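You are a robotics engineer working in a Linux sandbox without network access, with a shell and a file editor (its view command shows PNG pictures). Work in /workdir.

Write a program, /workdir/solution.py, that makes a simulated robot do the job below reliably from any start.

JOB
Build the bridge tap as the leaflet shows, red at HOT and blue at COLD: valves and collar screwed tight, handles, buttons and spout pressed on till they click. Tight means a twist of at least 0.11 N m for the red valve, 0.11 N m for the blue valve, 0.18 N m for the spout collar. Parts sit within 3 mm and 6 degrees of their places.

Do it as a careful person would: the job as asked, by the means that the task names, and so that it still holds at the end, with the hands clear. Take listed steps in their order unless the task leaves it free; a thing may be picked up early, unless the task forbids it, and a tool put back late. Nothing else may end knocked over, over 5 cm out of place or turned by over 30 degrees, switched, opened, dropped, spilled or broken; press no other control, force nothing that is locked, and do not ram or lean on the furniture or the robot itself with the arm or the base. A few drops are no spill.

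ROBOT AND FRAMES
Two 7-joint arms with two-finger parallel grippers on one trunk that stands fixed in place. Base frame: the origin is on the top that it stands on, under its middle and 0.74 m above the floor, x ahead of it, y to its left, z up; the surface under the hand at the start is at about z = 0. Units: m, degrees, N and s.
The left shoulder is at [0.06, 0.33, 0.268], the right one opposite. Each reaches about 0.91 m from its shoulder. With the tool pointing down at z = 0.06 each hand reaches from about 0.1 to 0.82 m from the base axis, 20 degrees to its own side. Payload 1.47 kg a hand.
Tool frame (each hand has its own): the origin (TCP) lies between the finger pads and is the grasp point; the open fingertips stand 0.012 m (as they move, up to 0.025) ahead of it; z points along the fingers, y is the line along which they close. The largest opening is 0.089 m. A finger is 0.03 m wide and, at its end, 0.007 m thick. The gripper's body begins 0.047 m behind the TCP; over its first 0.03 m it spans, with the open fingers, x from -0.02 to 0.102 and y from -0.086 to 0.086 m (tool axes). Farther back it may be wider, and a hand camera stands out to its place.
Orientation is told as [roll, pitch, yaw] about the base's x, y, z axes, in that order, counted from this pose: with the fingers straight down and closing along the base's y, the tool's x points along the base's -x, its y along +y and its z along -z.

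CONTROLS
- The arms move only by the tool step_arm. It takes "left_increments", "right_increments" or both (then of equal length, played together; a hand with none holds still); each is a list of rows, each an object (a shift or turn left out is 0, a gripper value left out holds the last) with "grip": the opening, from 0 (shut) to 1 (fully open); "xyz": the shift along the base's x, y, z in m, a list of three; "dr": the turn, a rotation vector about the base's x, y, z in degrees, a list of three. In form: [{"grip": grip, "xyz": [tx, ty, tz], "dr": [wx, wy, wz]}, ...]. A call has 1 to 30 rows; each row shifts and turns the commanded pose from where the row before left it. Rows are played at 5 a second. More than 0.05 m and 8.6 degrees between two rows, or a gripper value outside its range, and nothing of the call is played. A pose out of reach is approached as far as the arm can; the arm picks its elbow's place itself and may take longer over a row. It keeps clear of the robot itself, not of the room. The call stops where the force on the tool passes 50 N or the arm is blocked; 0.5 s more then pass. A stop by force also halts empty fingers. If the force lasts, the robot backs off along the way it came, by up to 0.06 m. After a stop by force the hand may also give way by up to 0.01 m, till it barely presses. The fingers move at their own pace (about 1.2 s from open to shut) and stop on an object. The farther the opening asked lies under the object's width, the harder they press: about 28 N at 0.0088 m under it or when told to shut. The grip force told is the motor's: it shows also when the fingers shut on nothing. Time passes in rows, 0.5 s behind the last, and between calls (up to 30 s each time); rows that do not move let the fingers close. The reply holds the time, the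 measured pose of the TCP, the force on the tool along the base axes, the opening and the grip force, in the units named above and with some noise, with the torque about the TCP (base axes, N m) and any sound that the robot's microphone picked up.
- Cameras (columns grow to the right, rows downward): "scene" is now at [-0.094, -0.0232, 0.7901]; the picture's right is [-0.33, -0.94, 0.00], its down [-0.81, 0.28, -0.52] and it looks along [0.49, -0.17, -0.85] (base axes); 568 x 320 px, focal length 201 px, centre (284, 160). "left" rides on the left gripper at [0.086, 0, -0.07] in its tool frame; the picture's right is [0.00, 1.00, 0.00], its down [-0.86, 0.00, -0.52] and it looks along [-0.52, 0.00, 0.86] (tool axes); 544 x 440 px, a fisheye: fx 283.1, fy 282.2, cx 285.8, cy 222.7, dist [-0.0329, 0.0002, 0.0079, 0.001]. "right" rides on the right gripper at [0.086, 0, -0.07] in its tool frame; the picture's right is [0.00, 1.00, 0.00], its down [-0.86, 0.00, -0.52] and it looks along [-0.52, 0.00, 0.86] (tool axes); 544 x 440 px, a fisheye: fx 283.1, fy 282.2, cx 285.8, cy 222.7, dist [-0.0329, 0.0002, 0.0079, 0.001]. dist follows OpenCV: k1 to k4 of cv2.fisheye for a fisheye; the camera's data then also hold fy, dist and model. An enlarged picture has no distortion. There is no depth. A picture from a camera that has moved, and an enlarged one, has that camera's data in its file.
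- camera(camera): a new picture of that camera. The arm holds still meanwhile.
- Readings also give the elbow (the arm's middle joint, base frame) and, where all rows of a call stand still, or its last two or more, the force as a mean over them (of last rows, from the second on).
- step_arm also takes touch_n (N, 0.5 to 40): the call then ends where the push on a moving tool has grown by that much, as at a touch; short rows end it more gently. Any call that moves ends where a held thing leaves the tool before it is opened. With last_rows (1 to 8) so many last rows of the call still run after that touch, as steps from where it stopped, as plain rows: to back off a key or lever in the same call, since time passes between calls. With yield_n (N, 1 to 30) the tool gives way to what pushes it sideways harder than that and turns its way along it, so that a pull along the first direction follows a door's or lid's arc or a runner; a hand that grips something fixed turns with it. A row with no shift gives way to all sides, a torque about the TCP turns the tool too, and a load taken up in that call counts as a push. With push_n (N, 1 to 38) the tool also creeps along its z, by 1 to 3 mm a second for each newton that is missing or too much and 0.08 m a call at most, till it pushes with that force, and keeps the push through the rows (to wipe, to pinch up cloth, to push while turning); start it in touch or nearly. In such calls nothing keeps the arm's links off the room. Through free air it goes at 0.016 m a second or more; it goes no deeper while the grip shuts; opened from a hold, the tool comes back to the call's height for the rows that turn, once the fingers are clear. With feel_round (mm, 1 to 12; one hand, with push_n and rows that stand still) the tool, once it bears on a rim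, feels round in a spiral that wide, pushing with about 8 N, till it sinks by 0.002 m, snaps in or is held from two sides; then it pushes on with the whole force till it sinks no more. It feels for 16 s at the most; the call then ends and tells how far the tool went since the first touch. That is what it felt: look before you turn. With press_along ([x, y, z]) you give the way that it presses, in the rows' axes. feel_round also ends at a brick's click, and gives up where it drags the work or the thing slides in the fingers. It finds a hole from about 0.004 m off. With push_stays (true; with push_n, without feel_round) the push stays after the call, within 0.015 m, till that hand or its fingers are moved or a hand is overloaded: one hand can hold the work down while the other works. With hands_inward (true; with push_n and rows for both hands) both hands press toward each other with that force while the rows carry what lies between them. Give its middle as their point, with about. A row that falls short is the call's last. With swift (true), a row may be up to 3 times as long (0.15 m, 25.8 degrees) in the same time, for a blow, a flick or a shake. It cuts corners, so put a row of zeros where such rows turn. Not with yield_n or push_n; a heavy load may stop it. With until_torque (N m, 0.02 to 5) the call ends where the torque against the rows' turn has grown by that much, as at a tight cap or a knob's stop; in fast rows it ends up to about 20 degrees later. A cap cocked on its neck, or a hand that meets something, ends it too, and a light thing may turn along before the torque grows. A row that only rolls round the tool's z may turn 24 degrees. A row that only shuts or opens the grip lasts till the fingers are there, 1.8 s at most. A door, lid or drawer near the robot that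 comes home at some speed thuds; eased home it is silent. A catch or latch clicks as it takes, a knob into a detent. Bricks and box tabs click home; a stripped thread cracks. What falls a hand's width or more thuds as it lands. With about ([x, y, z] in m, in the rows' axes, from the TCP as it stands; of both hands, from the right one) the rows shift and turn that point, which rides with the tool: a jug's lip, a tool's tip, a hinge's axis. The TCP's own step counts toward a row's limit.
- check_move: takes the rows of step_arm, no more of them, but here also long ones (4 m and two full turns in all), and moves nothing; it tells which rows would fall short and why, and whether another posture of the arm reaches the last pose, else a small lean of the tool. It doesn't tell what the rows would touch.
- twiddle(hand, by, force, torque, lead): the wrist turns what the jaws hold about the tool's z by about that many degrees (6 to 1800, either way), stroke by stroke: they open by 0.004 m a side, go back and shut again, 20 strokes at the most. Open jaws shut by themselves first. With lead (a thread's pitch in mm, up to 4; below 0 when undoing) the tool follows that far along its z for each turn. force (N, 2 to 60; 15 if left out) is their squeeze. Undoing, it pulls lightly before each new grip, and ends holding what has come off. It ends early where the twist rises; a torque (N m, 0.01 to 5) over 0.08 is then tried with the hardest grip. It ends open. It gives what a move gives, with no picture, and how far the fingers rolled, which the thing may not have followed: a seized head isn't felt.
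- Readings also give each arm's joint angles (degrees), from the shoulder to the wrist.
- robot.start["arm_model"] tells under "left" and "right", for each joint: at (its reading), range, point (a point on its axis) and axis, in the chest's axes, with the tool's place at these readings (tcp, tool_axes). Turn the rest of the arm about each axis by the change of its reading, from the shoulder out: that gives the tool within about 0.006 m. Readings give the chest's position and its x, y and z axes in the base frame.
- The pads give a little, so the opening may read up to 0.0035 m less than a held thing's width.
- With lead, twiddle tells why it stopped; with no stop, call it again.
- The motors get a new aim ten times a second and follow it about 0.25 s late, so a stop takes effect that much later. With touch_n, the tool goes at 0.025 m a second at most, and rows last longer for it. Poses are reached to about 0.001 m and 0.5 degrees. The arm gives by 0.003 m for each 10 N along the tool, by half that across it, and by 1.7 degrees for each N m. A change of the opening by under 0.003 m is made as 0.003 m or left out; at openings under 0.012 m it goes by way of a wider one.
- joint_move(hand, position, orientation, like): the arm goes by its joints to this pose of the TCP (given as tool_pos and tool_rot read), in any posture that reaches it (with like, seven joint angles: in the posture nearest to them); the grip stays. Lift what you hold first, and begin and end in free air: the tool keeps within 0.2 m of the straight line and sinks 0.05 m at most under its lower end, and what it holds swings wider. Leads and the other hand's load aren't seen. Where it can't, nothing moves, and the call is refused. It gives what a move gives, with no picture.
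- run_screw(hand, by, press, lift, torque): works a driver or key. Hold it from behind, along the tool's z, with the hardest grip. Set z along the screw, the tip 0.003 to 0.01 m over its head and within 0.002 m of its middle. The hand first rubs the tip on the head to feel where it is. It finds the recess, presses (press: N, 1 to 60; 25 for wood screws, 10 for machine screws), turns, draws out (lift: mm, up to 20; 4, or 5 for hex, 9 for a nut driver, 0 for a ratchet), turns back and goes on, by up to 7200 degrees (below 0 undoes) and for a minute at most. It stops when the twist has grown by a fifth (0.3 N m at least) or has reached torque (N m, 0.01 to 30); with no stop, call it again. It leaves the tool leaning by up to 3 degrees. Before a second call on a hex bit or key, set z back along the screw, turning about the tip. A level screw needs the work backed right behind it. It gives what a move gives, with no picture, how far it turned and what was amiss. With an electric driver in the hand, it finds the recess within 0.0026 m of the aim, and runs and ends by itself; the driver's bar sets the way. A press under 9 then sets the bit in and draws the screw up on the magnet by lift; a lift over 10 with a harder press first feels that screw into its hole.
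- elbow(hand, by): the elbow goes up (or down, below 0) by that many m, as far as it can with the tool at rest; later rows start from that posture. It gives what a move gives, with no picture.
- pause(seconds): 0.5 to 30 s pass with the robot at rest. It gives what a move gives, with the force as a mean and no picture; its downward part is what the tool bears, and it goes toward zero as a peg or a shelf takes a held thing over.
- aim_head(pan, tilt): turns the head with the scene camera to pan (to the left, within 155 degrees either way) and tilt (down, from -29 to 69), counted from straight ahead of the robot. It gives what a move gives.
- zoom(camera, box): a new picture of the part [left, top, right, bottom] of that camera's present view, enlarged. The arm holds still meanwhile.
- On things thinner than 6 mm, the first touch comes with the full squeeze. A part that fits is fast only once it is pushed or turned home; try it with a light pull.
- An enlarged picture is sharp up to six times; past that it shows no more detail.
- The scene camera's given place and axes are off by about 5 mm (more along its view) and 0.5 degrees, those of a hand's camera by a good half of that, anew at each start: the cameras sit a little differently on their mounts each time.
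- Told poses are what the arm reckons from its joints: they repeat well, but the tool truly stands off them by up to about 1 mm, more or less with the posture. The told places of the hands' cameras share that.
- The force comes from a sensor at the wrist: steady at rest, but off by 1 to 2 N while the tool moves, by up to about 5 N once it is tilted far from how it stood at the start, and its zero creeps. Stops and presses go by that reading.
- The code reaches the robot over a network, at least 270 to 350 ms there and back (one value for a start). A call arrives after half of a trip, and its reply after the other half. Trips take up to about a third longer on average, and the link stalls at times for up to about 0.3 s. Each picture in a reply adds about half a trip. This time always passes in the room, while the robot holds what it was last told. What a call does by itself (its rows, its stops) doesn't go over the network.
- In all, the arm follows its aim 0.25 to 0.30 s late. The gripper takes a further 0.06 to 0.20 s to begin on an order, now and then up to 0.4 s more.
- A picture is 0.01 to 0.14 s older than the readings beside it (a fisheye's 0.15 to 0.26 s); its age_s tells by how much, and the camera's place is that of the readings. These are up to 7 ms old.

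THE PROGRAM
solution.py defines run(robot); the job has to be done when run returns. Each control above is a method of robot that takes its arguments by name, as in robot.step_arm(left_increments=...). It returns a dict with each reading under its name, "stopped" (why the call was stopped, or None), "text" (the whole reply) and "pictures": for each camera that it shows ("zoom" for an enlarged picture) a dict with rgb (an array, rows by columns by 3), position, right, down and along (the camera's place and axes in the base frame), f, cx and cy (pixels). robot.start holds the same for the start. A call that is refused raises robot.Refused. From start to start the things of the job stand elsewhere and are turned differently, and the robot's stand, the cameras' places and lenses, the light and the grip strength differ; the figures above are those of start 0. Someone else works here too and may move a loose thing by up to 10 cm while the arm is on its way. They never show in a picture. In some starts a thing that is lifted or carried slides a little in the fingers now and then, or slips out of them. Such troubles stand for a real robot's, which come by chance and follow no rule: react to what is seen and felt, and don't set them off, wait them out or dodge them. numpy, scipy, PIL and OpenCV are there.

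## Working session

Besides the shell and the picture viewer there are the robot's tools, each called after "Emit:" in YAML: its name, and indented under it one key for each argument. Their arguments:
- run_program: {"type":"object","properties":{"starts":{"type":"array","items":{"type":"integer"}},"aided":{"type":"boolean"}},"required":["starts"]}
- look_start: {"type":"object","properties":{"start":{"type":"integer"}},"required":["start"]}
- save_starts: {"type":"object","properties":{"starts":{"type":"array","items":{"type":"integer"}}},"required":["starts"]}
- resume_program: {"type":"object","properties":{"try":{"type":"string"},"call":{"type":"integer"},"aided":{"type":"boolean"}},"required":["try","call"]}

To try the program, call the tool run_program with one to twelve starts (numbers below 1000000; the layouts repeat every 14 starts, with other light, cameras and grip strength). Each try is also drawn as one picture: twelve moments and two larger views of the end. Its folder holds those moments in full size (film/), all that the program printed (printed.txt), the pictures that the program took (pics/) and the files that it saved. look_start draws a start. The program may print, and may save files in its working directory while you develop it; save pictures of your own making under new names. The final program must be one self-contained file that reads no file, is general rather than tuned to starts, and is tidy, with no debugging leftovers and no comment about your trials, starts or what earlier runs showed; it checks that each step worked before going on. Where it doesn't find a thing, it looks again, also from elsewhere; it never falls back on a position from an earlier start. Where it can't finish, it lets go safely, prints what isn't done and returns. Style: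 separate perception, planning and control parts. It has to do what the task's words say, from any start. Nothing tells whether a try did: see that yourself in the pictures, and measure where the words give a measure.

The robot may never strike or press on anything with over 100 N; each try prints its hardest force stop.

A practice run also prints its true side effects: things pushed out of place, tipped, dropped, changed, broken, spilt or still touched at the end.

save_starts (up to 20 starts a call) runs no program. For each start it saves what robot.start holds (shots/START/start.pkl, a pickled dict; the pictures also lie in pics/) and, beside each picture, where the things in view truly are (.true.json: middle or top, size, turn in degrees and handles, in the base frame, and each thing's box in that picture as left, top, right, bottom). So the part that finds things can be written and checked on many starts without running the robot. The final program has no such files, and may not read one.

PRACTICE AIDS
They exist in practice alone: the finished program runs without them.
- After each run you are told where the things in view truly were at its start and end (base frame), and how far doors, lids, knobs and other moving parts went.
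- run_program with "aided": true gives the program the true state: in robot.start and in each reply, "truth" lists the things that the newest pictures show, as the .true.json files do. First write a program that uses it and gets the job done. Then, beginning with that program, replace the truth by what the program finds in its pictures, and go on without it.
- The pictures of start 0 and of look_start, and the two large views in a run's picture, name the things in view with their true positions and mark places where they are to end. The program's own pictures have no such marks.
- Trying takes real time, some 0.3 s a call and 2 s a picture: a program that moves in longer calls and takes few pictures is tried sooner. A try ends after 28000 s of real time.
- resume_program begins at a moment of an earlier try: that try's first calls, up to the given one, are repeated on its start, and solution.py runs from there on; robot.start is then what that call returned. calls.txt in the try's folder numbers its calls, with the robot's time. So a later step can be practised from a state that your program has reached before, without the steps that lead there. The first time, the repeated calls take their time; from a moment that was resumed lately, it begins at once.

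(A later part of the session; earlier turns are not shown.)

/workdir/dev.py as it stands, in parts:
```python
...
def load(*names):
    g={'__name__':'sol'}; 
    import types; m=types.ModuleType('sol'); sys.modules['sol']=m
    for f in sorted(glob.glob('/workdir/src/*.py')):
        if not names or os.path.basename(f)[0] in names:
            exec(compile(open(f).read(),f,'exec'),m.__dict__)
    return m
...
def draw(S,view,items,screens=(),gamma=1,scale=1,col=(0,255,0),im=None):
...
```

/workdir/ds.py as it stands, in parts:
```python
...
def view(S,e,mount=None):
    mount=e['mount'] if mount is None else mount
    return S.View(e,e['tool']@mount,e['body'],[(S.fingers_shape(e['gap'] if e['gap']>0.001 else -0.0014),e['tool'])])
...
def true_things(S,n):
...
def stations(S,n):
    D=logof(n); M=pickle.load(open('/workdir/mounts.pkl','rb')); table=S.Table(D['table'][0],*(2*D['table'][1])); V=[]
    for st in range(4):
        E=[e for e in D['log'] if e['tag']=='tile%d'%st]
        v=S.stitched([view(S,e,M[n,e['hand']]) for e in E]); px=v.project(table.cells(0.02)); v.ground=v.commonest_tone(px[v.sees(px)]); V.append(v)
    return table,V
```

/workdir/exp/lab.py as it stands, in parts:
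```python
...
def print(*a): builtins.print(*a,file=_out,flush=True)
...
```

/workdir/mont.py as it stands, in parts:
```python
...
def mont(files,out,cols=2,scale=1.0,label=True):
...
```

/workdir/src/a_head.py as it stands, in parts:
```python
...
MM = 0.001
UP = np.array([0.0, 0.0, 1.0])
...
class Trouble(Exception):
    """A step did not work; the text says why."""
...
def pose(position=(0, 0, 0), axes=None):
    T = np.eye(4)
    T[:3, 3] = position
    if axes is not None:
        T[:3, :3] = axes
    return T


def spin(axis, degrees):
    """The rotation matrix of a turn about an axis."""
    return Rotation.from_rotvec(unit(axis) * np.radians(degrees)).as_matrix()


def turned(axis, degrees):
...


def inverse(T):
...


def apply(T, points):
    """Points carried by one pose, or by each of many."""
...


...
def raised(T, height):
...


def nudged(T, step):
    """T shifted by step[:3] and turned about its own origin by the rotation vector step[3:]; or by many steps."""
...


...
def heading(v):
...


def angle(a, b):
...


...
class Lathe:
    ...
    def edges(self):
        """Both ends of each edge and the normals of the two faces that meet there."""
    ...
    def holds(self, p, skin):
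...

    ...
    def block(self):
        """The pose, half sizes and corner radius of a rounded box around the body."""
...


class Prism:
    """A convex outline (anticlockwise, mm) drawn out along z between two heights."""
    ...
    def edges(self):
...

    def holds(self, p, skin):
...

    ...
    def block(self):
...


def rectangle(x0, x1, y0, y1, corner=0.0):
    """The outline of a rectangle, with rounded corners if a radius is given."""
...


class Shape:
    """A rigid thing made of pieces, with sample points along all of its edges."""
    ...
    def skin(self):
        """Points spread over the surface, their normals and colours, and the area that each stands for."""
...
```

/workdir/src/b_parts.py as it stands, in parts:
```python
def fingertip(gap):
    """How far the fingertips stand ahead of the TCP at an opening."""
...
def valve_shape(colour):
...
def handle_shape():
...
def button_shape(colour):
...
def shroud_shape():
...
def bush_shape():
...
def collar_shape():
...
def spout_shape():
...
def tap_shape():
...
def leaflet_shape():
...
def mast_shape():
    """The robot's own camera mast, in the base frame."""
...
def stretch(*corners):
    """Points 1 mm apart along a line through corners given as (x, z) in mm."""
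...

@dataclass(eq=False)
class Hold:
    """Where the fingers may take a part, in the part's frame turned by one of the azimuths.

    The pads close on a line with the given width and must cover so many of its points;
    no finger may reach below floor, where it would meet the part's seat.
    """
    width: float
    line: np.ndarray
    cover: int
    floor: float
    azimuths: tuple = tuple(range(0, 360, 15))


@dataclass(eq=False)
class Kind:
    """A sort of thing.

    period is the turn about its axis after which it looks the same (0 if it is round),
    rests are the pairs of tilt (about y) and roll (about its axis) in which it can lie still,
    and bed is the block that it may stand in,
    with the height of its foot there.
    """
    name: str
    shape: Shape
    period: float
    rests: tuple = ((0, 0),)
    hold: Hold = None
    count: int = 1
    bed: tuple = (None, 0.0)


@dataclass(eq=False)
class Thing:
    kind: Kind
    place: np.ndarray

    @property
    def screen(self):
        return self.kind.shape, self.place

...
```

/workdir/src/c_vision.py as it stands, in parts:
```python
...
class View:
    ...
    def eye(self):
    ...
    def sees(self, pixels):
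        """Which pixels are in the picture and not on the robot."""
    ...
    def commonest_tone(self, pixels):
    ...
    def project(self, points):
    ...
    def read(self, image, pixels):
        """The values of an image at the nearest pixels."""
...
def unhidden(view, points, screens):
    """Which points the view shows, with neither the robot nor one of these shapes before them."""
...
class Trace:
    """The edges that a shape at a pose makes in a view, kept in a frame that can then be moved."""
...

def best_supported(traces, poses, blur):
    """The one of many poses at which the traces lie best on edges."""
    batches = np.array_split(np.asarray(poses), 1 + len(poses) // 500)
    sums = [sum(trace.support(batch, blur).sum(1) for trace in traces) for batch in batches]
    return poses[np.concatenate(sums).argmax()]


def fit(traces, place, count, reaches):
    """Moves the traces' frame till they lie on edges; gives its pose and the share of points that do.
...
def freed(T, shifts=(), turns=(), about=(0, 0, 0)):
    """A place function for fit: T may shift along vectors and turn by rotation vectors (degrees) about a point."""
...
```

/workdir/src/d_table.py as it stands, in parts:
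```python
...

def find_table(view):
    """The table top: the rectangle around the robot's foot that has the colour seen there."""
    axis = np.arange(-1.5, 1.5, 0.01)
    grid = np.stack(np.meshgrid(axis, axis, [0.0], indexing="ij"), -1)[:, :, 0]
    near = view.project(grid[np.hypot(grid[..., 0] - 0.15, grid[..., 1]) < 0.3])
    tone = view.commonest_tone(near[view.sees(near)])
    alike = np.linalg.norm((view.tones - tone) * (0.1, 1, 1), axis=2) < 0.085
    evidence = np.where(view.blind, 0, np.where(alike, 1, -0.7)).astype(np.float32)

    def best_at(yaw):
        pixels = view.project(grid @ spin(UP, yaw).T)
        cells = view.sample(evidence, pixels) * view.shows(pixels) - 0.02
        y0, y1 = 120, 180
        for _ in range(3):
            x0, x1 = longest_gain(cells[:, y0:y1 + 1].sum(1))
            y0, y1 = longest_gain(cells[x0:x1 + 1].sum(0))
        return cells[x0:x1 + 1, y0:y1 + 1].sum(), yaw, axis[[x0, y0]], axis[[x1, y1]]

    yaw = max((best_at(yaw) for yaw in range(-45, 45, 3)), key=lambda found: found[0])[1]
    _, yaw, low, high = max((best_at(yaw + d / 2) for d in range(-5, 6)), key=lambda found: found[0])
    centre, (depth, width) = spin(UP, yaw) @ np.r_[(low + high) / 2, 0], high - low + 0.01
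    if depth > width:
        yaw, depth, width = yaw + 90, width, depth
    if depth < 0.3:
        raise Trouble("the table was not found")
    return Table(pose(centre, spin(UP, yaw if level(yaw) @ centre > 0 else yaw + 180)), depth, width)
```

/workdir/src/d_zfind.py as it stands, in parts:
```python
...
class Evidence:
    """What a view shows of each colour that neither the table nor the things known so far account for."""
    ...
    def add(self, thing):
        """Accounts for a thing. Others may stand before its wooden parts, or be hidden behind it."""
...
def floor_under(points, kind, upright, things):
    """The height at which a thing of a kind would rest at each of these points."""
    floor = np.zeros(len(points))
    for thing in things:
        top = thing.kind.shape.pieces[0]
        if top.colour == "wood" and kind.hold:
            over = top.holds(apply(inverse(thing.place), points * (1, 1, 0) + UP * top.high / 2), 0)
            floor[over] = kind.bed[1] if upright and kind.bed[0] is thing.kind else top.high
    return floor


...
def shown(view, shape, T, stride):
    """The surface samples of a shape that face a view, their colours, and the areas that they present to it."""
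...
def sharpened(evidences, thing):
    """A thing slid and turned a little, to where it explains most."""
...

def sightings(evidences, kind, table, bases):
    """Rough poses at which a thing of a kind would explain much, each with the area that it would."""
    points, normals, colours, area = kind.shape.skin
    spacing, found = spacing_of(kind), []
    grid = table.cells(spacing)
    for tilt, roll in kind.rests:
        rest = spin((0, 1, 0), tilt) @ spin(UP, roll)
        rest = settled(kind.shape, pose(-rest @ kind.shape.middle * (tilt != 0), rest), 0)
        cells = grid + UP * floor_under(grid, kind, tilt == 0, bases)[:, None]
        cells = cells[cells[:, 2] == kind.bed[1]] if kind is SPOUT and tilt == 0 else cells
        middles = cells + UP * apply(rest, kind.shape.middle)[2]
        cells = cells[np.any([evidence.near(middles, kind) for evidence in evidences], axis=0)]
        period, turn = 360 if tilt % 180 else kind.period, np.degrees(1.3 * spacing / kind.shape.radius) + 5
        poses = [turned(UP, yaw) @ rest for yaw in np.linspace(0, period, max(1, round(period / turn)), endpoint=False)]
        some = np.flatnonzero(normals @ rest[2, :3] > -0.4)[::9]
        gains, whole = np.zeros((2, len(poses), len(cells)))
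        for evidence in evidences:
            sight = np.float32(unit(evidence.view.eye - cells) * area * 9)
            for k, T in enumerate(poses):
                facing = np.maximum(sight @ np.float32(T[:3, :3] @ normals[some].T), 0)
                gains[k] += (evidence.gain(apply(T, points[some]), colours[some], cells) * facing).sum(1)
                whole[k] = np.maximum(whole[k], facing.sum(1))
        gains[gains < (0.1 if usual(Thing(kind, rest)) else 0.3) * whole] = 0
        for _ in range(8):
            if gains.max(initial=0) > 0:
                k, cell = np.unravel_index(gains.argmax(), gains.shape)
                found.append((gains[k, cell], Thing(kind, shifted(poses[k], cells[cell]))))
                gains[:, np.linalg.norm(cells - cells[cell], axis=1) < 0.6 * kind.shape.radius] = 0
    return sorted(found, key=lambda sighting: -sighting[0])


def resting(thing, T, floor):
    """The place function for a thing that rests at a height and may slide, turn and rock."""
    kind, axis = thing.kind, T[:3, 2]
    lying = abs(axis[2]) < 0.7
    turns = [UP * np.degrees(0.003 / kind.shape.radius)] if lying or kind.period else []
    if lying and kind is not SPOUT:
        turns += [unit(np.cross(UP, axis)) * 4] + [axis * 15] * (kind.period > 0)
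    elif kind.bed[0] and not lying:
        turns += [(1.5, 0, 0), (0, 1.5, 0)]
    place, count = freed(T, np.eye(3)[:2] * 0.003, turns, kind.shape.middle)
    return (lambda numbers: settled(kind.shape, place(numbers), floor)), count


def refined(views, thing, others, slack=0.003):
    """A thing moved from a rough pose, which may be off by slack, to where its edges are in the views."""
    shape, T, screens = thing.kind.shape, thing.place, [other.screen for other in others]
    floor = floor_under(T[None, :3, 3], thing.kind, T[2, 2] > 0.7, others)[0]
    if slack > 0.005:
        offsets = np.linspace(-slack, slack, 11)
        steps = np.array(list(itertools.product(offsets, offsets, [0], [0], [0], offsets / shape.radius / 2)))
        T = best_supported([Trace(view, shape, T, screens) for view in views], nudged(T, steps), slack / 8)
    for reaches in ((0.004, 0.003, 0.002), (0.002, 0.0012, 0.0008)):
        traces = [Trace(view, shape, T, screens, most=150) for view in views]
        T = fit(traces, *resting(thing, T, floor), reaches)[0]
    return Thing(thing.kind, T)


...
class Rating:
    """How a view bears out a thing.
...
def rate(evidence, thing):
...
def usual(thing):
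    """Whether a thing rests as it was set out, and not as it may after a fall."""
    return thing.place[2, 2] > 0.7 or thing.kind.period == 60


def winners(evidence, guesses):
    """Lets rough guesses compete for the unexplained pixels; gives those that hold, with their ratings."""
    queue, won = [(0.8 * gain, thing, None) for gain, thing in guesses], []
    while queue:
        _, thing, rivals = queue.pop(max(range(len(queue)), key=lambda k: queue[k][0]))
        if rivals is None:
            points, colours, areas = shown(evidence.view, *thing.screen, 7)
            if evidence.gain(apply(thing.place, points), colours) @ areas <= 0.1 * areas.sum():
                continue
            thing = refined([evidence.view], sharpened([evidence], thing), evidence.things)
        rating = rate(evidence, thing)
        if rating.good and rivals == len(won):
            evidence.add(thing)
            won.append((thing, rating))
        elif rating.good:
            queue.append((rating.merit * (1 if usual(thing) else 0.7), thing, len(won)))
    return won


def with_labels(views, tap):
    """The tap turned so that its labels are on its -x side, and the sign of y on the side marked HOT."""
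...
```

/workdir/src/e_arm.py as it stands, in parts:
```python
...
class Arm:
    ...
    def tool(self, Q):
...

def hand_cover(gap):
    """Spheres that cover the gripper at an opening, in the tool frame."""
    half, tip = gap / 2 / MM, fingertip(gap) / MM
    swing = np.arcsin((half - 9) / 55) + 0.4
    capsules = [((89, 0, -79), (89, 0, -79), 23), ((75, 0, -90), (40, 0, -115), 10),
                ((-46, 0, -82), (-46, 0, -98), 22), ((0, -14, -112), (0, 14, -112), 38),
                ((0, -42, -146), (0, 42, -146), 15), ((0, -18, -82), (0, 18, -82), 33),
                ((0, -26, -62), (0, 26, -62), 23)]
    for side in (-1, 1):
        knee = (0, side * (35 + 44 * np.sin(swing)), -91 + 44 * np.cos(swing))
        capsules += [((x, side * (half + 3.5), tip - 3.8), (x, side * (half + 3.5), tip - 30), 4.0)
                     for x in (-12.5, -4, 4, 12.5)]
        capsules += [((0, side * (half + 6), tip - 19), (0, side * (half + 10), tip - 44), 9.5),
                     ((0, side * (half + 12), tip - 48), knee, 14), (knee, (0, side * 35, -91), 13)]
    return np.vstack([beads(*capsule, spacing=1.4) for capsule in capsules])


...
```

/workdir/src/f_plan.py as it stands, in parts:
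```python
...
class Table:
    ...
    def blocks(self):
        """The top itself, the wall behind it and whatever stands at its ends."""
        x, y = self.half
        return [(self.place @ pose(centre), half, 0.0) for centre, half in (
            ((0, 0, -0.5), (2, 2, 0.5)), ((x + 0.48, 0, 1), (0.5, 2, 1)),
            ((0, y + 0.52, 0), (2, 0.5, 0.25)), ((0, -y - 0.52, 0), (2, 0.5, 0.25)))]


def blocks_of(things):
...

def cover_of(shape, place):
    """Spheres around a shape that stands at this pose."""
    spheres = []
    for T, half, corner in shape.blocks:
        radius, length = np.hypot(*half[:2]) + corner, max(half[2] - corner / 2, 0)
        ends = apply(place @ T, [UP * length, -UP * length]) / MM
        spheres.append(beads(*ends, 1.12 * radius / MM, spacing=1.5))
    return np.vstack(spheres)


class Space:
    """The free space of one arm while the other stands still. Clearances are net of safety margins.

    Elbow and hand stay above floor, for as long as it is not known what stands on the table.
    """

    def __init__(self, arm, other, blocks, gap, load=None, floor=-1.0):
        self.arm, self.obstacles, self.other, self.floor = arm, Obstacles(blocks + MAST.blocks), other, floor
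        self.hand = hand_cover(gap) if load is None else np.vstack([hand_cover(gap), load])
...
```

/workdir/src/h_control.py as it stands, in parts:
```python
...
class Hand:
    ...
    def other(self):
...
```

```bash
cd /workdir && cp -r src src_ctx3 && python3 - <<'EOF'
import re
def sub(f,a,b,n=1):
    s=open(f).read(); assert s.count(a)>=1,(f,a); open(f,'w').write(s.replace(a,b) if n==0 else s.replace(a,b,n))
f='src/b_parts.py'; s=open(f).read(); head=s[:s.index('@dataclass(eq=False)\nclass Hold')]
open(f,'w').write(head+'''@dataclass(eq=False)
class Hold:
    """Where the fingers may take a part.

    The pads close on a line, at one of the azimuths about the part's axis, and must cover so many
    of its points. Their opening is then between least and width.
    """
    least: float
    width: float
    line: np.ndarray
    cover: int
    azimuths: tuple = tuple(range(0, 360, 15))


@dataclass(eq=False)
class Kind:
    """A sort of thing.

    period is the turn about its axis after which it looks the same (0 if it is round), rests are
    the pairs of tilt (about y) and roll (about its axis) in which it is set out, and falls those
    in which it may lie after a fall. bed is the block that it may stand in; a block's hole is
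    where the foot of such a part is.
    """
    name: str
    shape: Shape
    period: float
    hold: Hold = None
    rests: tuple = ((0, 0),)
    falls: tuple = ()
    count: int = 1
    bed: object = None
    hole: tuple = None


@dataclass(eq=False)
class Thing:
    """A thing at a pose; trust tells how well it was seen there, and is above 1 if beyond doubt."""
    kind: Kind
    place: np.ndarray
    trust: float = 0.0

    @property
    def screen(self):
        return self.kind.shape, self.place

    @property
    def middle(self):
        return apply(self.place, self.kind.shape.middle)


@dataclass(eq=False)
class Seat:
    """Where a part goes on the tap: side is 1 at HOT, -1 at COLD and 0 between them.

    The heights are those of the part's foot when it is just clear of its seat, when it rests
    loosely in it and when it is home. A screwed part has a pitch and the twist that makes it tight.
    """
    kind: Kind
    side: int
    mouth: float
    rest: float
    home: float
    clicks: bool = False
    pitch: float = 0.0
    tight: float = 0.0

    @property
    def name(self):
        return self.kind.name + ("", " at HOT", " at COLD")[self.side]


MAST = mast_shape()
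TAP = Kind("tap", tap_shape(), 180)
LEAFLET = Kind("leaflet", leaflet_shape(), 360)
VALVE_BLOCK = Kind("valve block", Shape([Prism(rectangle(-55, 55, -25, 25), 0, 20)], 0.003), 180,
                   hole=(0.028, 0, 0.008))
SPOUT_BLOCK = Kind("spout block", Shape([Prism(rectangle(-60, 60, -35, 35), 0, 40)], 0.003), 180,
                   hole=(0.031, 0, 0.01))
RED_VALVE, BLUE_VALVE = (
    Kind(f"{colour} valve", valve_shape(colour), 60, Hold(0.024, 0.0278, stretch((0, 20.5), (0, 29.5)), 6),
         rests=((0, 0), (90, 30)), bed=VALVE_BLOCK) for colour in ("red", "blue"))
RED_BUTTON, BLUE_BUTTON = (
    Kind(f"{colour} index button", button_shape(colour), 0, Hold(0.019, 0.019, stretch((0, 6.5), (0, 13.5)), 4),
         falls=((90, 0), (180, 0))) for colour in ("red", "blue"))
SHROUD = Kind("valve shroud", shroud_shape(), 0, Hold(0.037, 0.0375, stretch((0, 7), (0, 21)), 9),
              falls=((93, 0), (180, 0)), count=2)
HANDLE = Kind("cross handle", handle_shape(), 90,
              Hold(0.044, 0.0455, stretch((-11, 12), (11, 12)), 23, (45, 135, 225, 315)), falls=((180, 0),), count=2)
BUSH = Kind("nylon bush", bush_shape(), 0, Hold(0.03, 0.03, stretch((0, 16), (0, 25)), 6), falls=((81, 0), (180, 0)))
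COLLAR = Kind("spout collar", collar_shape(), 0, Hold(0.0412, 0.0418, stretch((0, 1), (0, 25)), 12),
              falls=((90, 0), (180, 0)))
SPOUT = Kind("swan neck spout", spout_shape(), 360,
             Hold(0.022, 0.022, stretch((0, 45), (0, 110), (3.8, 129), (14.6, 145.4), (31, 156)), 20, (0, 90, 180, 270)),
             falls=((90, 90), (90, -90)), bed=SPOUT_BLOCK)
BLOCKS = (SPOUT_BLOCK, VALVE_BLOCK)
PARTS = (SPOUT, RED_VALVE, BLUE_VALVE, HANDLE, COLLAR, SHROUD, BUSH, RED_BUTTON, BLUE_BUTTON)
PILLAR_SPACING = 0.09

# The steps of the leaflet, in its order.
SEATS = (Seat(RED_VALVE, 1, 0.115, 0.101, 0.095, pitch=0.002, tight=0.11),
         Seat(BLUE_VALVE, -1, 0.115, 0.101, 0.095, pitch=0.002, tight=0.11),
         Seat(SHROUD, 1, 0.161, 0.115, 0.115),
         Seat(SHROUD, -1, 0.161, 0.115, 0.115),
         Seat(HANDLE, 1, 0.161, 0.151, 0.1498, clicks=True),
         Seat(HANDLE, -1, 0.161, 0.151, 0.1498, clicks=True),
         Seat(RED_BUTTON, 1, 0.172, 0.1682, 0.167, clicks=True),
         Seat(BLUE_BUTTON, -1, 0.172, 0.1682, 0.167, clicks=True),
         Seat(BUSH, 0, 0.1296, 0.114, 0.114),
         Seat(COLLAR, 0, 0.139, 0.1245, 0.12, pitch=0.0015, tight=0.18),
         Seat(SPOUT, 0, 0.1453, 0.1165, 0.1155, clicks=True))


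''')
# Table and obstacles move to the geometry part
f='src/f_plan.py'; s=open(f).read(); i=s.index('class Space:'); geo=s[:i]; open(f,'w').write(s[i:])
geo=geo.replace('''        x, y = self.half
        return [(self.place @ pose(centre), half, 0.0) for centre, half in (
            ((0, 0, -0.5), (2, 2, 0.5)), ((x + 0.48, 0, 1), (0.5, 2, 1)),
            ((0, y + 0.52, 0), (2, 0.5, 0.25)), ((0, -y - 0.52, 0), (2, 0.5, 0.25)))]''','''        x, y = self.half
        return [(self.place @ pose(centre), half, 0.0) for centre, half in (
            ((0, 0, -0.5), (2, 2, 0.5)), ((x + 0.48, 0, 1), (0.5, 2, 1)),
            ((0, y + 0.55, 0), (2, 0.5, 0.2)), ((0, -y - 0.55, 0), (2, 0.5, 0.2)))]''')
j=geo.index('def cover_of'); open('src/b_room.py','w').write(geo[:j]); sub('src/e_arm.py','def hand_cover(gap):',geo[j:]+'def hand_cover(gap):')
# the table reaches under both arms
f='src/d_table.py'
sub(f,'def find_table(view):\n    """The table top: the rectangle around the robot\'s foot that has the colour seen there."""','def find_table(view, feet):\n    """The table top: the rectangle that has the colour seen around the robot\'s mast, and that its feet stand on."""')
sub(f,'''    centre, (depth, width) =''','''    if (high - low).min() < 0.3:
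        raise Trouble("the table was not found")
    feet = (feet @ spin(UP, yaw))[:, :2]
    low, high = np.minimum(low, feet.min(0) - 0.1), np.maximum(high, feet.max(0) + 0.1)
    centre, (depth, width) =''')
sub(f,'''    if depth < 0.3:
        raise Trouble("the table was not found")
''','')
f='src/d_zfind.py'
sub(f,'floor[over] = kind.bed[1] if upright and kind.bed[0] is thing.kind else top.high','floor[over] = thing.kind.hole[2] if upright and kind.bed is thing.kind else top.high')
sub(f,'''def sightings(evidences, kind, table, bases):''','''def holes_for(kind, things):
    """The places where a thing of a kind can stand in one of these things."""
    holes = [apply(thing.place @ turned(UP, turn), thing.kind.hole)
             for thing in things if thing.kind is kind.bed for turn in (0, 180)]
    return np.reshape(holes, (-1, 3))


def sightings(evidences, kind, rests, table, bases):''')
sub(f,'for tilt, roll in kind.rests:','for tilt, roll in rests:')
sub(f,'''        cells = grid + UP * floor_under(grid, kind, tilt == 0, bases)[:, None]
        cells = cells[cells[:, 2] == kind.bed[1]] if kind is SPOUT and tilt == 0 else cells
''','''        cells = grid + UP * floor_under(grid, kind, False, bases)[:, None]
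        if kind.bed and tilt == 0:
            cells = np.vstack([holes_for(kind, bases), cells[:0 if kind is SPOUT else None]])
''')
sub(f,"elif kind.bed[0] and not lying:","elif kind.bed and not lying:")
sub(f,"return thing.place[2, 2] > 0.7 or thing.kind.period == 60","return thing.place[2, 2] > 0.7 or not thing.kind.falls")
sub(f,'''            evidence.add(thing)
            won.append((thing, rating))''','''            thing.trust = rating.sure + rating.seen * rating.edges * rating.clear
            evidence.add(thing)
            won.append(thing)''')
sub(f,"gives those that hold, with their ratings.","gives those that hold.")
EOF
cat > src/d_zworld.py <<'EOF'
def share_seen(view, thing, others):
    """How much of the side that a thing turns to a view is in sight."""
    points, _, areas = shown(view, *thing.screen, 7)
    index = unhidden(view, apply(thing.place, points), [other.screen for other in others if other is not thing])
    return areas[index].sum() / max(areas.sum(), 1e-9)


def overlap(a, b):
    """Whether two things cannot both be where they are thought to be."""
    return any(one.kind.shape.holds(apply(inverse(one.place) @ two.place, two.kind.shape.skin[0][::7]), 0).mean() > 0.2
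               for one, two in ((a, b), (b, a)) if one.kind is not two.kind.bed)


def in_fingers(view, thing, tool):
    """A part moved to where a view shows it between the fingers, and the share of its edges that agree."""
    shape, T, (x, y, z) = thing.kind.shape, thing.place, tool[:3, :3].T
    pads = pose(apply(tool, (0, 0, fingertip(thing.kind.hold.width) - 0.01)))
    slides = np.array(list(itertools.product(range(-6, 7), range(-8, 9), range(-5, 6)))) * (0.0015, 0.0015, 0.06)
    poses = nudged(pads, np.c_[slides[:, :2] @ (x, z), np.outer(slides[:, 2], y)]) @ inverse(pads) @ T
    unlikely = np.linalg.norm(slides * (6, 6, 0.25), axis=1)
    trace = Trace(view, shape, T)
    if len(trace) < 20:
        return thing, 0.0
    T = best_supported([trace], poses, 0.0006, unlikely * len(trace))
    turns = [y * 3, x * 0.7, z * 0.7] + [T[:3, 2] * 10] * (thing.kind.period == 60)
    for reaches in ((0.002, 0.0012), (0.0012, 0.0008, 0.0005)):
        place = freed(T, (x * 0.001, y * 0.0005, z * 0.001), turns, apply(inverse(T), pads[:3, 3]))
        T, share = fit([Trace(view, shape, T)], *place, reaches)
    return Thing(thing.kind, T), share


class World:
    """What is known of the table and of the things on it.

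    loose holds the blocks and the parts that lie about, mounted the parts on the tap by their seats,
    and fallen the kinds that may not be standing as they were set out.
    """

    def __init__(self, table):
        self.table, self.tap, self.leaflet, self.hot = table, None, None, 0
        self.loose, self.mounted, self.fallen = [], {}, set()

    @property
    def built(self):
        return [self.tap, *self.mounted.values()] if self.tap else []

    @property
    def fixed(self):
        return self.built + ([self.leaflet] if self.leaflet else [])

    @property
    def things(self):
        return self.fixed + self.loose

    @property
    def blocks(self):
        return self.table.blocks() + blocks_of(self.things)

    def needed(self, kind):
        """How many things of a kind are not on the tap yet."""
        return kind.count - sum(seat.kind is kind for seat in self.mounted)

    def known(self, kind):
        """The loose things of a kind, the most trusted first."""
        return sorted((thing for thing in self.loose if thing.kind is kind), key=lambda thing: -thing.trust)

    def missing(self):
        return [kind for kind in BLOCKS + PARTS if len(self.known(kind)) < self.needed(kind)]

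    def forget(self, thing):
        self.loose = [other for other in self.loose if other is not thing]

    def seat_pose(self, seat, height):
        """The pose of a part on its seat, turned as on the leaflet, with its foot at a height."""
        return self.tap.place @ pose((0, seat.side * self.hot * PILLAR_SPACING, height), spin(UP, 180))

    def learn_ground(self, view):
        """Tells a view the tone of the table; false if it shows too little of it."""
        cells = self.table.cells(np.clip(view.eye[2] / 30, 0.005, 0.02))
        cells = cells[view.sees(view.project(cells))]
        cells = cells[::1 + len(cells) // 1000]
        cells = cells[unhidden(view, cells, [thing.screen for thing in self.things])]
        if len(cells) >= 15:
            view.ground = view.commonest_tone(view.project(cells))
        return view.ground is not None

    def find_fixtures(self, views):
        """Looks for the leaflet and the tap in several views at once."""
        evidences, found = [Evidence(view, self.table) for view in views], []
        for kind, slack in ((LEAFLET, 0.02), (TAP, 0.008)):
            guesses = sightings(evidences, kind, kind.rests, self.table, [])[:2]
            things = [refined(views, sharpened(evidences, guess), found, slack) for _, guess in guesses]
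            merits = [sum(rating.merit for rating in (rate(evidence, thing) for evidence in evidences)
                          if rating.seen > 0.3 and rating.edges > 0.3) for thing in things]
            if max(merits, default=0) <= 0:
                return
            found.append(things[int(np.argmax(merits))])
            for evidence in evidences:
                evidence.add(found[-1])
        self.leaflet, (self.tap, self.hot) = found[0], with_labels(views, found[1])

    def update(self, view):
        """Takes in what a view shows of the loose things; gives those that it bears out."""
        if not self.learn_ground(view):
            return []
        evidence, kept, guesses = Evidence(view, self.table, self.fixed), [], []
        for thing in self.loose:
            seen = share_seen(view, thing, self.things)
            if seen > 0.75:
                guesses.append(thing)
            elif seen < 0.3 or not 0 < rate(evidence, thing).colour < 0.3:
                kept.append(thing)
        for thing in kept:
            if thing.trust > 1 or thing.kind in BLOCKS:
                evidence.add(thing)
        won = []
        for kinds in (BLOCKS, PARTS):
            found = [(np.inf, thing) for thing in guesses if thing.kind in kinds]
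            for kind in (kind for kind in kinds if self.needed(kind)):
                rests = kind.rests + (kind.falls if kind in self.fallen else ())
                found += sightings([evidence], kind, rests, self.table, evidence.things)
            won += winners(evidence, found)
        won = [new for new in won if not any(old.trust > new.trust and overlap(old, new) for old in kept)]
        self.loose = won + [old for old in kept if not any(overlap(old, new) for new in won)]
        return won

    def align(self, view, seat, screens=()):
        """Moves the tap, and what is on it, to where a close view of a seat shows it.

        Gives by how much higher it seems in this view, and the share of its edges that agree.
        """
        frame, screens = self.seat_pose(seat, seat.mouth), [thing.screen for thing in self.things] + list(screens)

        def traces():
            return [Trace(view, *thing.screen, screens, frame, 400 if thing is self.tap else 150)
                    for thing in self.built]

        lines = [trace for trace in traces() if len(trace)]
        if not lines:
            return 0.0, 0.0
        steps = np.array(list(itertools.product(range(-5, 6), range(-5, 6), [0], [0], [0], [0]))) * MM
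        T = best_supported(lines, nudged(frame, steps), 0.0006)
        T, share = fit(lines, *freed(T, np.diag((0.002, 0.002, 0.0002)), [UP * 0.1]), (0.002, 0.0012, 0.0008, 0.0005))
        rise = T[2, 3] - frame[2, 3]
        if share > 0.4:
            for thing in self.built:
                thing.place = raised(T, -rise) @ inverse(frame) @ thing.place
        return rise, share

    def on_seat(self, view, seat, lowest, highest):
        """The part as a close view shows it on its seat, between two heights, and how well it does."""
        shape, screens, T = seat.kind.shape, [thing.screen for thing in self.built], self.seat_pose(seat, lowest)
        period = seat.kind.period
        turns = np.radians(np.arange(0, period, 5) if 0 < period < 360 else np.arange(-30, 31, 2) if period else [0])
        best = []
        for turn, height in itertools.product(turns[::3], np.arange(lowest, highest + 0.006, 0.006)):
            near = nudged(T, np.array([0, 0, height - lowest, 0, 0, turn]))
            trace = Trace(view, shape, near, screens, most=150)
            steps = np.array(list(itertools.product([0], [0], np.arange(-3, 4) * MM, [0], [0],
                                                    np.diff(turns[:2]).sum() * np.arange(-1, 2))))
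            if len(trace) >= 10:
                poses = nudged(near, steps)
                support = trace.support(poses, 0.0006).mean(1)
                best.append((support.max(), poses[support.argmax()]))
        if not best:
            return Thing(seat.kind, T), 0.0
        T = max(best, key=lambda found: found[0])[1]
        trace = Trace(view, shape, T, screens)
        turns = [(1, 0, 0), (0, 1, 0)] + [UP * 3] * (period > 0)
        T = fit([trace], *freed(T, np.diag((0.0003, 0.0003, 0.002)), turns), (0.0015, 0.001, 0.0006))[0]
        return Thing(seat.kind, T), float(trace.support(T, 0.0006).mean())


EOF
python3 - <<'EOF'
def sub(f,a,b,n=1):
    s=open(f).read(); assert s.count(a)>=1,(f,a); open(f,'w').write(s.replace(a,b) if n==0 else s.replace(a,b,n))
f='/workdir/src/c_vision.py'
sub(f,'''def best_supported(traces, poses, blur):
    """The one of many poses at which the traces lie best on edges."""''','''def best_supported(traces, poses, blur, penalties=0.0):
    """The one of many poses at which the traces lie best on edges."""''')
sub(f,"return poses[np.concatenate(sums).argmax()]","return poses[(np.concatenate(sums) - penalties).argmax()]")
EOF
cat > t10.py <<'EOF'
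from ds import *; import time
S=load(*'abcdef'); 
def check(w,TT):
    out=[]
    for th in w.loose:
        d=[(np.linalg.norm(th.middle-t.middle),S.angle(th.place[:3,2],t.place[:3,2]),S.angle(th.place[:3,0],t.place[:3,0])) for t in TT if t.kind is th.kind]
        d=min(d) if d else None
        if d and not(d[0]<0.006 and d[1]<20 and (th.kind is not S.SPOUT or d[2]<8)): out.append('WRONG %s d=%.0f a=%.0f/%.0f t=%.2f'%(th.kind.name,d[0]*1000,d[1],d[2],th.trust))
    return out+['MISS '+k.name for k in w.missing()]
for n in [int(a) for a in sys.argv[1:]]:
    table,V=stations(S,n); TT=true_things(S,n); t0=time.time(); w=S.World(table); w.find_fixtures(V[:2]); print(n,None if w.tap is None else (w.tap.place[:2,3].round(4),round(S.heading(w.tap.place[:3,0]),1),w.hot),'%.1fs'%(time.time()-t0))
    for k,v in enumerate(V):
        t0=time.time(); w.update(v)
        if k: print('   ',k,'%.1fs'%(time.time()-t0),check(w,TT),flush=True)
EOF
(python3 t10.py 16 17 18 19 20 21 > o1.txt 2>&1 & python3 t10.py 22 23 24 25 29 > o2.txt 2>&1; wait); cat o1.txt o2.txt
```

```text
16 (array([ 0.2304, -0.2495]), np.float64(0.8), 1) 2.9s
    1 1.8s ['WRONG red index button d=272 a=0/78 t=0.37', 'MISS red valve']
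    2 2.3s ['WRONG red index button d=272 a=0/78 t=0.37', 'MISS red valve']
    3 2.6s ['WRONG blue index button d=6 a=0/91 t=1.66', 'WRONG red index button d=272 a=0/78 t=0.37', 'MISS red valve']
17 (array([ 0.3373, -0.2973]), np.float64(44.7), 1) 3.1s
    1 1.4s []
    2 3.1s []
    3 2.1s []
18 (array([ 0.2296, -0.0506]), np.float64(-0.1), 1) 3.0s
    1 2.6s []
    2 3.4s []
    3 2.0s []
19 (array([ 0.2291, -0.1518]), np.float64(0.1), 1) 3.2s
    1 2.6s ['MISS swan neck spout']
    2 2.7s ['MISS swan neck spout']
    3 2.1s []
20 (array([ 0.229 , -0.0499]), np.float64(0.1), 1) 2.1s
    1 1.4s ['MISS red valve', 'MISS blue valve']
    2 2.9s []
    3 1.9s []
21 None 1.7s
    1 4.1s ['WRONG valve block d=179 a=0/180 t=0.17', 'WRONG valve block d=337 a=0/180 t=0.13', 'WRONG blue index button d=334 a=0/179 t=0.08', 'WRONG red index button d=257 a=0/16 t=0.53', 'WRONG blue index button d=204 a=0/179 t=1.55', 'MISS cross handle', 'MISS spout collar', 'MISS valve shroud']
    2 3.3s ['WRONG valve block d=168 a=0/180 t=0.25', 'WRONG red valve d=144 a=175/125 t=0.10', 'WRONG red index button d=184 a=0/16 t=0.13', 'WRONG valve block d=337 a=0/180 t=0.13', 'WRONG blue index button d=334 a=0/179 t=0.08', 'MISS cross handle', 'MISS spout collar', 'MISS valve shroud']
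    3 3.3s ['WRONG valve block d=168 a=0/180 t=0.25', 'WRONG red index button d=184 a=0/16 t=0.13', 'MISS cross handle', 'MISS valve shroud']
22 (array([ 0.3395, -0.2967]), np.float64(45.0), 1) 3.0s
    1 1.7s ['WRONG blue index button d=95 a=0/69 t=0.39', 'MISS blue valve']
    2 2.8s []
    3 2.4s []
23 (array([ 0.2289, -0.2502]), np.float64(0.1), 1) 2.5s
    1 2.3s ['WRONG valve shroud d=221 a=0/9 t=0.26', 'MISS swan neck spout']
    2 3.6s ['WRONG valve shroud d=221 a=0/9 t=0.26', 'MISS swan neck spout']
    3 2.7s []
24 (array([ 0.2308, -0.0511]), np.float64(0.1), 1) 3.1s
    1 3.0s ['WRONG swan neck spout d=16 a=2/178 t=1.49']
    2 3.1s ['WRONG swan neck spout d=16 a=2/178 t=1.49']
    3 1.9s ['WRONG swan neck spout d=10 a=2/178 t=1.55']
25 None 1.8s
    1 4.4s ['WRONG blue index button d=237 a=0/171 t=0.13', 'WRONG valve block d=171 a=0/180 t=0.21', 'WRONG blue index button d=251 a=0/171 t=1.58', 'WRONG red index button d=129 a=0/160 t=0.30', 'MISS cross handle', 'MISS valve shroud', 'MISS nylon bush']
    2 3.2s ['WRONG valve block d=173 a=0/178 t=0.19', 'WRONG red valve d=156 a=38/64 t=0.10', 'WRONG red index button d=144 a=0/160 t=0.18', 'WRONG blue index button d=237 a=0/171 t=0.13', 'MISS valve shroud', 'MISS nylon bush']
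    3 6.3s ['WRONG valve block d=166 a=0/180 t=0.22', 'WRONG valve block d=338 a=0/180 t=0.17', 'WRONG valve block d=261 a=0/180 t=0.29', 'WRONG red index button d=207 a=0/160 t=1.46', 'WRONG blue index button d=280 a=0/171 t=0.41', 'WRONG spout collar d=312 a=0/65 t=0.05', 'WRONG red index button d=134 a=0/160 t=0.18', 'WRONG red index button d=139 a=0/160 t=0.20', 'MISS valve shroud', 'MISS nylon bush']
29 (array([ 0.2302, -0.0501]), np.float64(1.1), 1) 2.6s
    1 1.1s ['MISS valve block', 'MISS blue valve']
    2 2.9s []
    3 2.0s []
```

```bash
cd /workdir && cat > t11.py <<'EOF'
from ds import *; from mont import mont
S=load(*'abcdef'); ims=[]
for n in (21,25):
    table,V=stations(S,n); V=V[:2]; E=[S.Evidence(v,table) for v in V]; found=[]
    for kind,slack in ((S.LEAFLET,.02),(S.TAP,.008)):
        G=S.sightings(E,kind,kind.rests,table,[])[:2]; T=[S.refined(V,S.sharpened(E,g),found,slack) for _,g in G]
        for (g,_),t in zip(G,T): print(n,kind.name,round(g*1e4),t.place[:2,3].round(3),round(S.heading(t.place[:3,0])),[' '.join('%.2f'%x for x in list(vars(S.rate(e,t)).values())[:5]) for e in E])
        found.append(T[0]); [e.add(T[0]) for e in E]
    print(S.with_labels(V,found[1])); ims+=[draw(S,v,[k.screen for k in found]) for v in V]
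table,V=stations(S,24); w=S.World(table); w.find_fixtures(V[:2])
for v in V: w.update(v)
ims+=[draw(S,v,[k.screen for k in w.loose]) for v in V[1::2]]
mont(ims,'m.png',3,0.5)
EOF
python3 t11.py
```

```text
21 leaflet 1443 [ 0.511 -0.171] -1 ['0.92 0.93 0.11 0.64 0.57', '0.23 0.89 0.26 0.41 0.74']
21 leaflet 1028 [ 0.399 -0.288] -87 ['0.66 0.68 0.10 0.76 0.21', '0.93 0.67 0.17 0.70 0.28']
21 tap 420 [ 0.23 -0.25] 0 ['1.00 0.92 0.59 0.95 0.90', '0.91 0.79 0.64 1.00 0.75']
21 tap 205 [ 0.23  -0.331] 0 ['0.97 0.60 0.33 0.81 0.51', '1.00 0.55 0.25 0.78 0.30']
(Thing(kind=Kind(name='tap', shape=<sol.Shape object at 0x7fe3afd9d950>, period=180, hold=None, rests=((0, 0),), falls=(), count=1, bed=None, hole=None), place=array([[ 0.99999948,  0.00101773,  0.        ,  0.23008142],
       [-0.00101773,  0.99999948,  0.        , -0.25036041],
       [ 0.        ,  0.        ,  1.        ,  0.        ],
       [ 0.        ,  0.        ,  0.        ,  1.        ]]), trust=0.0), 1)
25 leaflet 1350 [ 0.383 -0.219] -95 ['0.81 0.76 0.15 0.68 0.40', '0.56 0.69 0.15 0.43 0.34']
25 leaflet 1198 [ 0.525 -0.259] -15 ['0.77 0.81 0.11 0.58 0.46', '0.38 0.81 0.14 0.74 0.35']
25 tap 47 [ 0.242 -0.28 ] 173 ['0.00 0.00 0.00 0.00 0.00', '0.97 0.53 0.21 0.91 0.11']
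(Thing(kind=Kind(name='tap', shape=<sol.Shape object at 0x7fe3afd9d950>, period=180, hold=None, rests=((0, 0),), falls=(), count=1, bed=None, hole=None), place=array([[ 0.99200376,  0.12620832,  0.        ,  0.24226206],
       [-0.12620832,  0.99200376,  0.        , -0.28007817],
       [ 0.        ,  0.        ,  1.        ,  0.        ],
       [ 0.        ,  0.        ,  0.        ,  1.        ]]), trust=0.0), 1)
```

View /workdir/m.png

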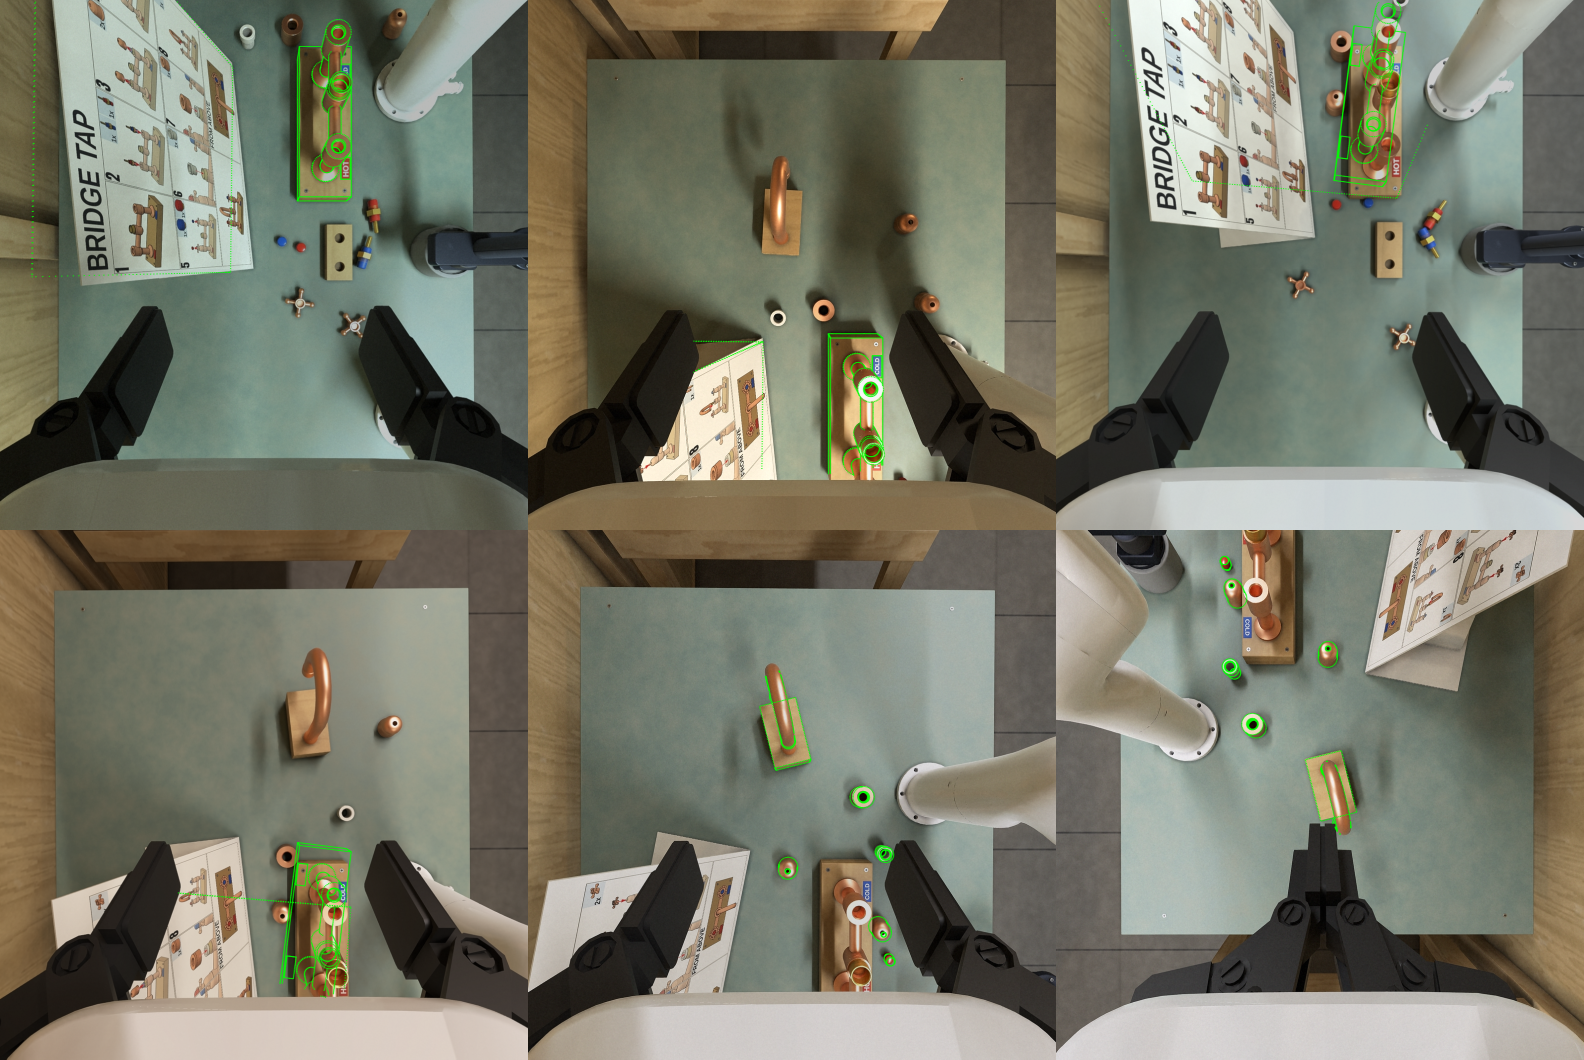

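```bash
cd /workdir && cat > ed.py <<'EOF'
def sub(f,a,b,n=1):
    f='/workdir/src/'+f; s=open(f).read(); assert s.count(a)>=1,(f,a); open(f,'w').write(s.replace(a,b) if n==0 else s.replace(a,b,n))
def between(f,a,b,new):
    f='/workdir/src/'+f; s=open(f).read(); i=s.index(a); j=s.index(b,i+1) if b else len(s); open(f,'w').write(s[:i]+new+s[j:])
EOF
python3 - <<'EOF'
from ed import *
f='d_zfind.py'
sub(f,"axis=1) < 0.6 * kind.shape.radius] = 0","axis=1) < min(0.6 * kind.shape.radius, 0.05)] = 0")
between(f,'def refined(','@dataclass','''def refined(views, thing, others, slacks=()):
    """A thing moved from a rough pose to where its edges are in the views, after a search as wide as each slack."""
    shape, T, screens = thing.kind.shape, thing.place, [other.screen for other in others]
    floor = floor_under(T[None, :3, 3], thing.kind, T[2, 2] > 0.7, others)[0]
    for slack in slacks:
        offsets = np.linspace(-slack, slack, 11)
        steps = np.array(list(itertools.product(offsets, offsets, [0], [0], [0], offsets / shape.radius)))
        T = best_supported([Trace(view, shape, T, screens, most=100) for view in views], nudged(T, steps), slack / 8)
    for reaches in ((0.004, 0.003, 0.002), (0.002, 0.0012, 0.0008)):
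        traces = [Trace(view, shape, T, screens, most=150) for view in views]
        T = fit(traces, *resting(thing, T, floor), reaches)[0]
    return Thing(thing.kind, T)


def propped(thing, others):
    """Whether a thing can stay as it is: the spout stands only in a hole of its block."""
    misses = np.linalg.norm(holes_for(thing.kind, others) - thing.place[:3, 3], axis=1)
    return thing.kind is not SPOUT or thing.place[2, 2] < 0.7 or misses.min(initial=1) < 0.01


''')
sub(f,'''        rating = rate(evidence, thing)
''','''        rating = rate(evidence, thing) if propped(thing, evidence.things) else Rating()
''')
between('d_zworld.py','    def find_fixtures','    def update','''    def find_fixtures(self, views):
        """Looks for the tap and the leaflet in several views at once."""
        evidences, found = [Evidence(view, self.table) for view in views], []

        def merit(thing):
            ratings = [rate(evidence, thing) for evidence in evidences]
            return sum(rating.merit for rating in ratings if rating.seen > 0.3 and rating.edges > 0.35)

        for kind, slacks in ((TAP, (0.012,)), (LEAFLET, (0.04, 0.012))):
            guesses = sightings(evidences, kind, kind.rests, self.table, [])[:4]
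            things = [refined(views, sharpened(evidences, guess), found, slacks) for _, guess in guesses]
            best = max(things, key=merit, default=None)
            if best is None or merit(best) <= 0:
                return
            found.append(best)
            for evidence in evidences:
                evidence.add(best)
        (self.tap, self.hot), self.leaflet = with_labels(views, found[0]), found[1]

''')
EOF
sed -i "s/w.hot),'%.1fs'/w.hot,(S.difference(w.leaflet.place,[t for t in TT if t.kind is S.LEAFLET][0].place)[[0,1,5]]*[1e3,1e3,57]).round(1)),'%.1fs'/" t10.py
(python3 t10.py 16 17 18 19 20 21 > o1.txt 2>&1 & python3 t10.py 22 23 24 25 29 > o2.txt 2>&1; wait); cat o1.txt o2.txt | grep -v '\[\]$' | cut -c1-200
```

```text
16 (array([ 0.2305, -0.2496]), np.float64(0.8), 1, array([-0.8,  0.8, -0.2])) 3.2s
    1 1.7s ['WRONG red index button d=272 a=0/78 t=0.37', 'MISS red valve']
    2 3.9s ['WRONG red index button d=272 a=0/78 t=0.37', 'MISS red valve']
    3 1.8s ['WRONG blue index button d=6 a=0/91 t=1.66', 'WRONG red index button d=272 a=0/78 t=0.37', 'MISS red valve']
17 (array([ 0.3373, -0.2973]), np.float64(44.8), 1, array([ 1.1,  1.9, -0.5])) 3.3s
18 (array([ 0.2296, -0.0506]), np.float64(-0.1), 1, array([ 1.2, -1. ,  0.1])) 3.5s
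19 (array([ 0.2319, -0.1496]), np.float64(0.1), 1, array([ 0.5, -1.4,  0.3])) 3.6s
    1 2.4s ['MISS swan neck spout']
    2 2.8s ['MISS swan neck spout']
20 (array([ 0.229 , -0.0499]), np.float64(0.1), 1, array([ 0.5, -1.8,  0.2])) 3.3s
    1 1.4s ['MISS red valve', 'MISS blue valve']
21 (array([ 0.2301, -0.2505]), np.float64(-0.1), 1, array([ 0.9,  1.1, -0.1])) 3.2s
22 (array([ 0.3395, -0.2967]), np.float64(45.0), 1, array([1.2, 0.6, 0.3])) 3.4s
    1 1.8s ['WRONG blue index button d=95 a=0/69 t=0.39', 'MISS blue valve']
23 (array([ 0.2289, -0.2502]), np.float64(0.1), 1, array([ 1.4, -0.6, -0.3])) 3.5s
    1 2.2s ['WRONG valve shroud d=221 a=0/9 t=0.26', 'MISS swan neck spout']
    2 3.3s ['WRONG valve shroud d=221 a=0/9 t=0.26', 'MISS swan neck spout']
24 (array([ 0.2308, -0.0512]), np.float64(0.1), 1, array([ 2.2, -1.6, -0.2])) 3.6s
    1 2.1s ['MISS swan neck spout']
    2 4.2s ['MISS swan neck spout']
25 (array([ 0.2298, -0.25  ]), np.float64(-0.1), 1, array([0.6, 1. , 0.1])) 3.3s
29 (array([ 0.2301, -0.05  ]), np.float64(1.1), 1, array([-1.3, -0.4,  0.7])) 3.5s
    1 1.1s ['MISS valve block', 'MISS blue valve']
```

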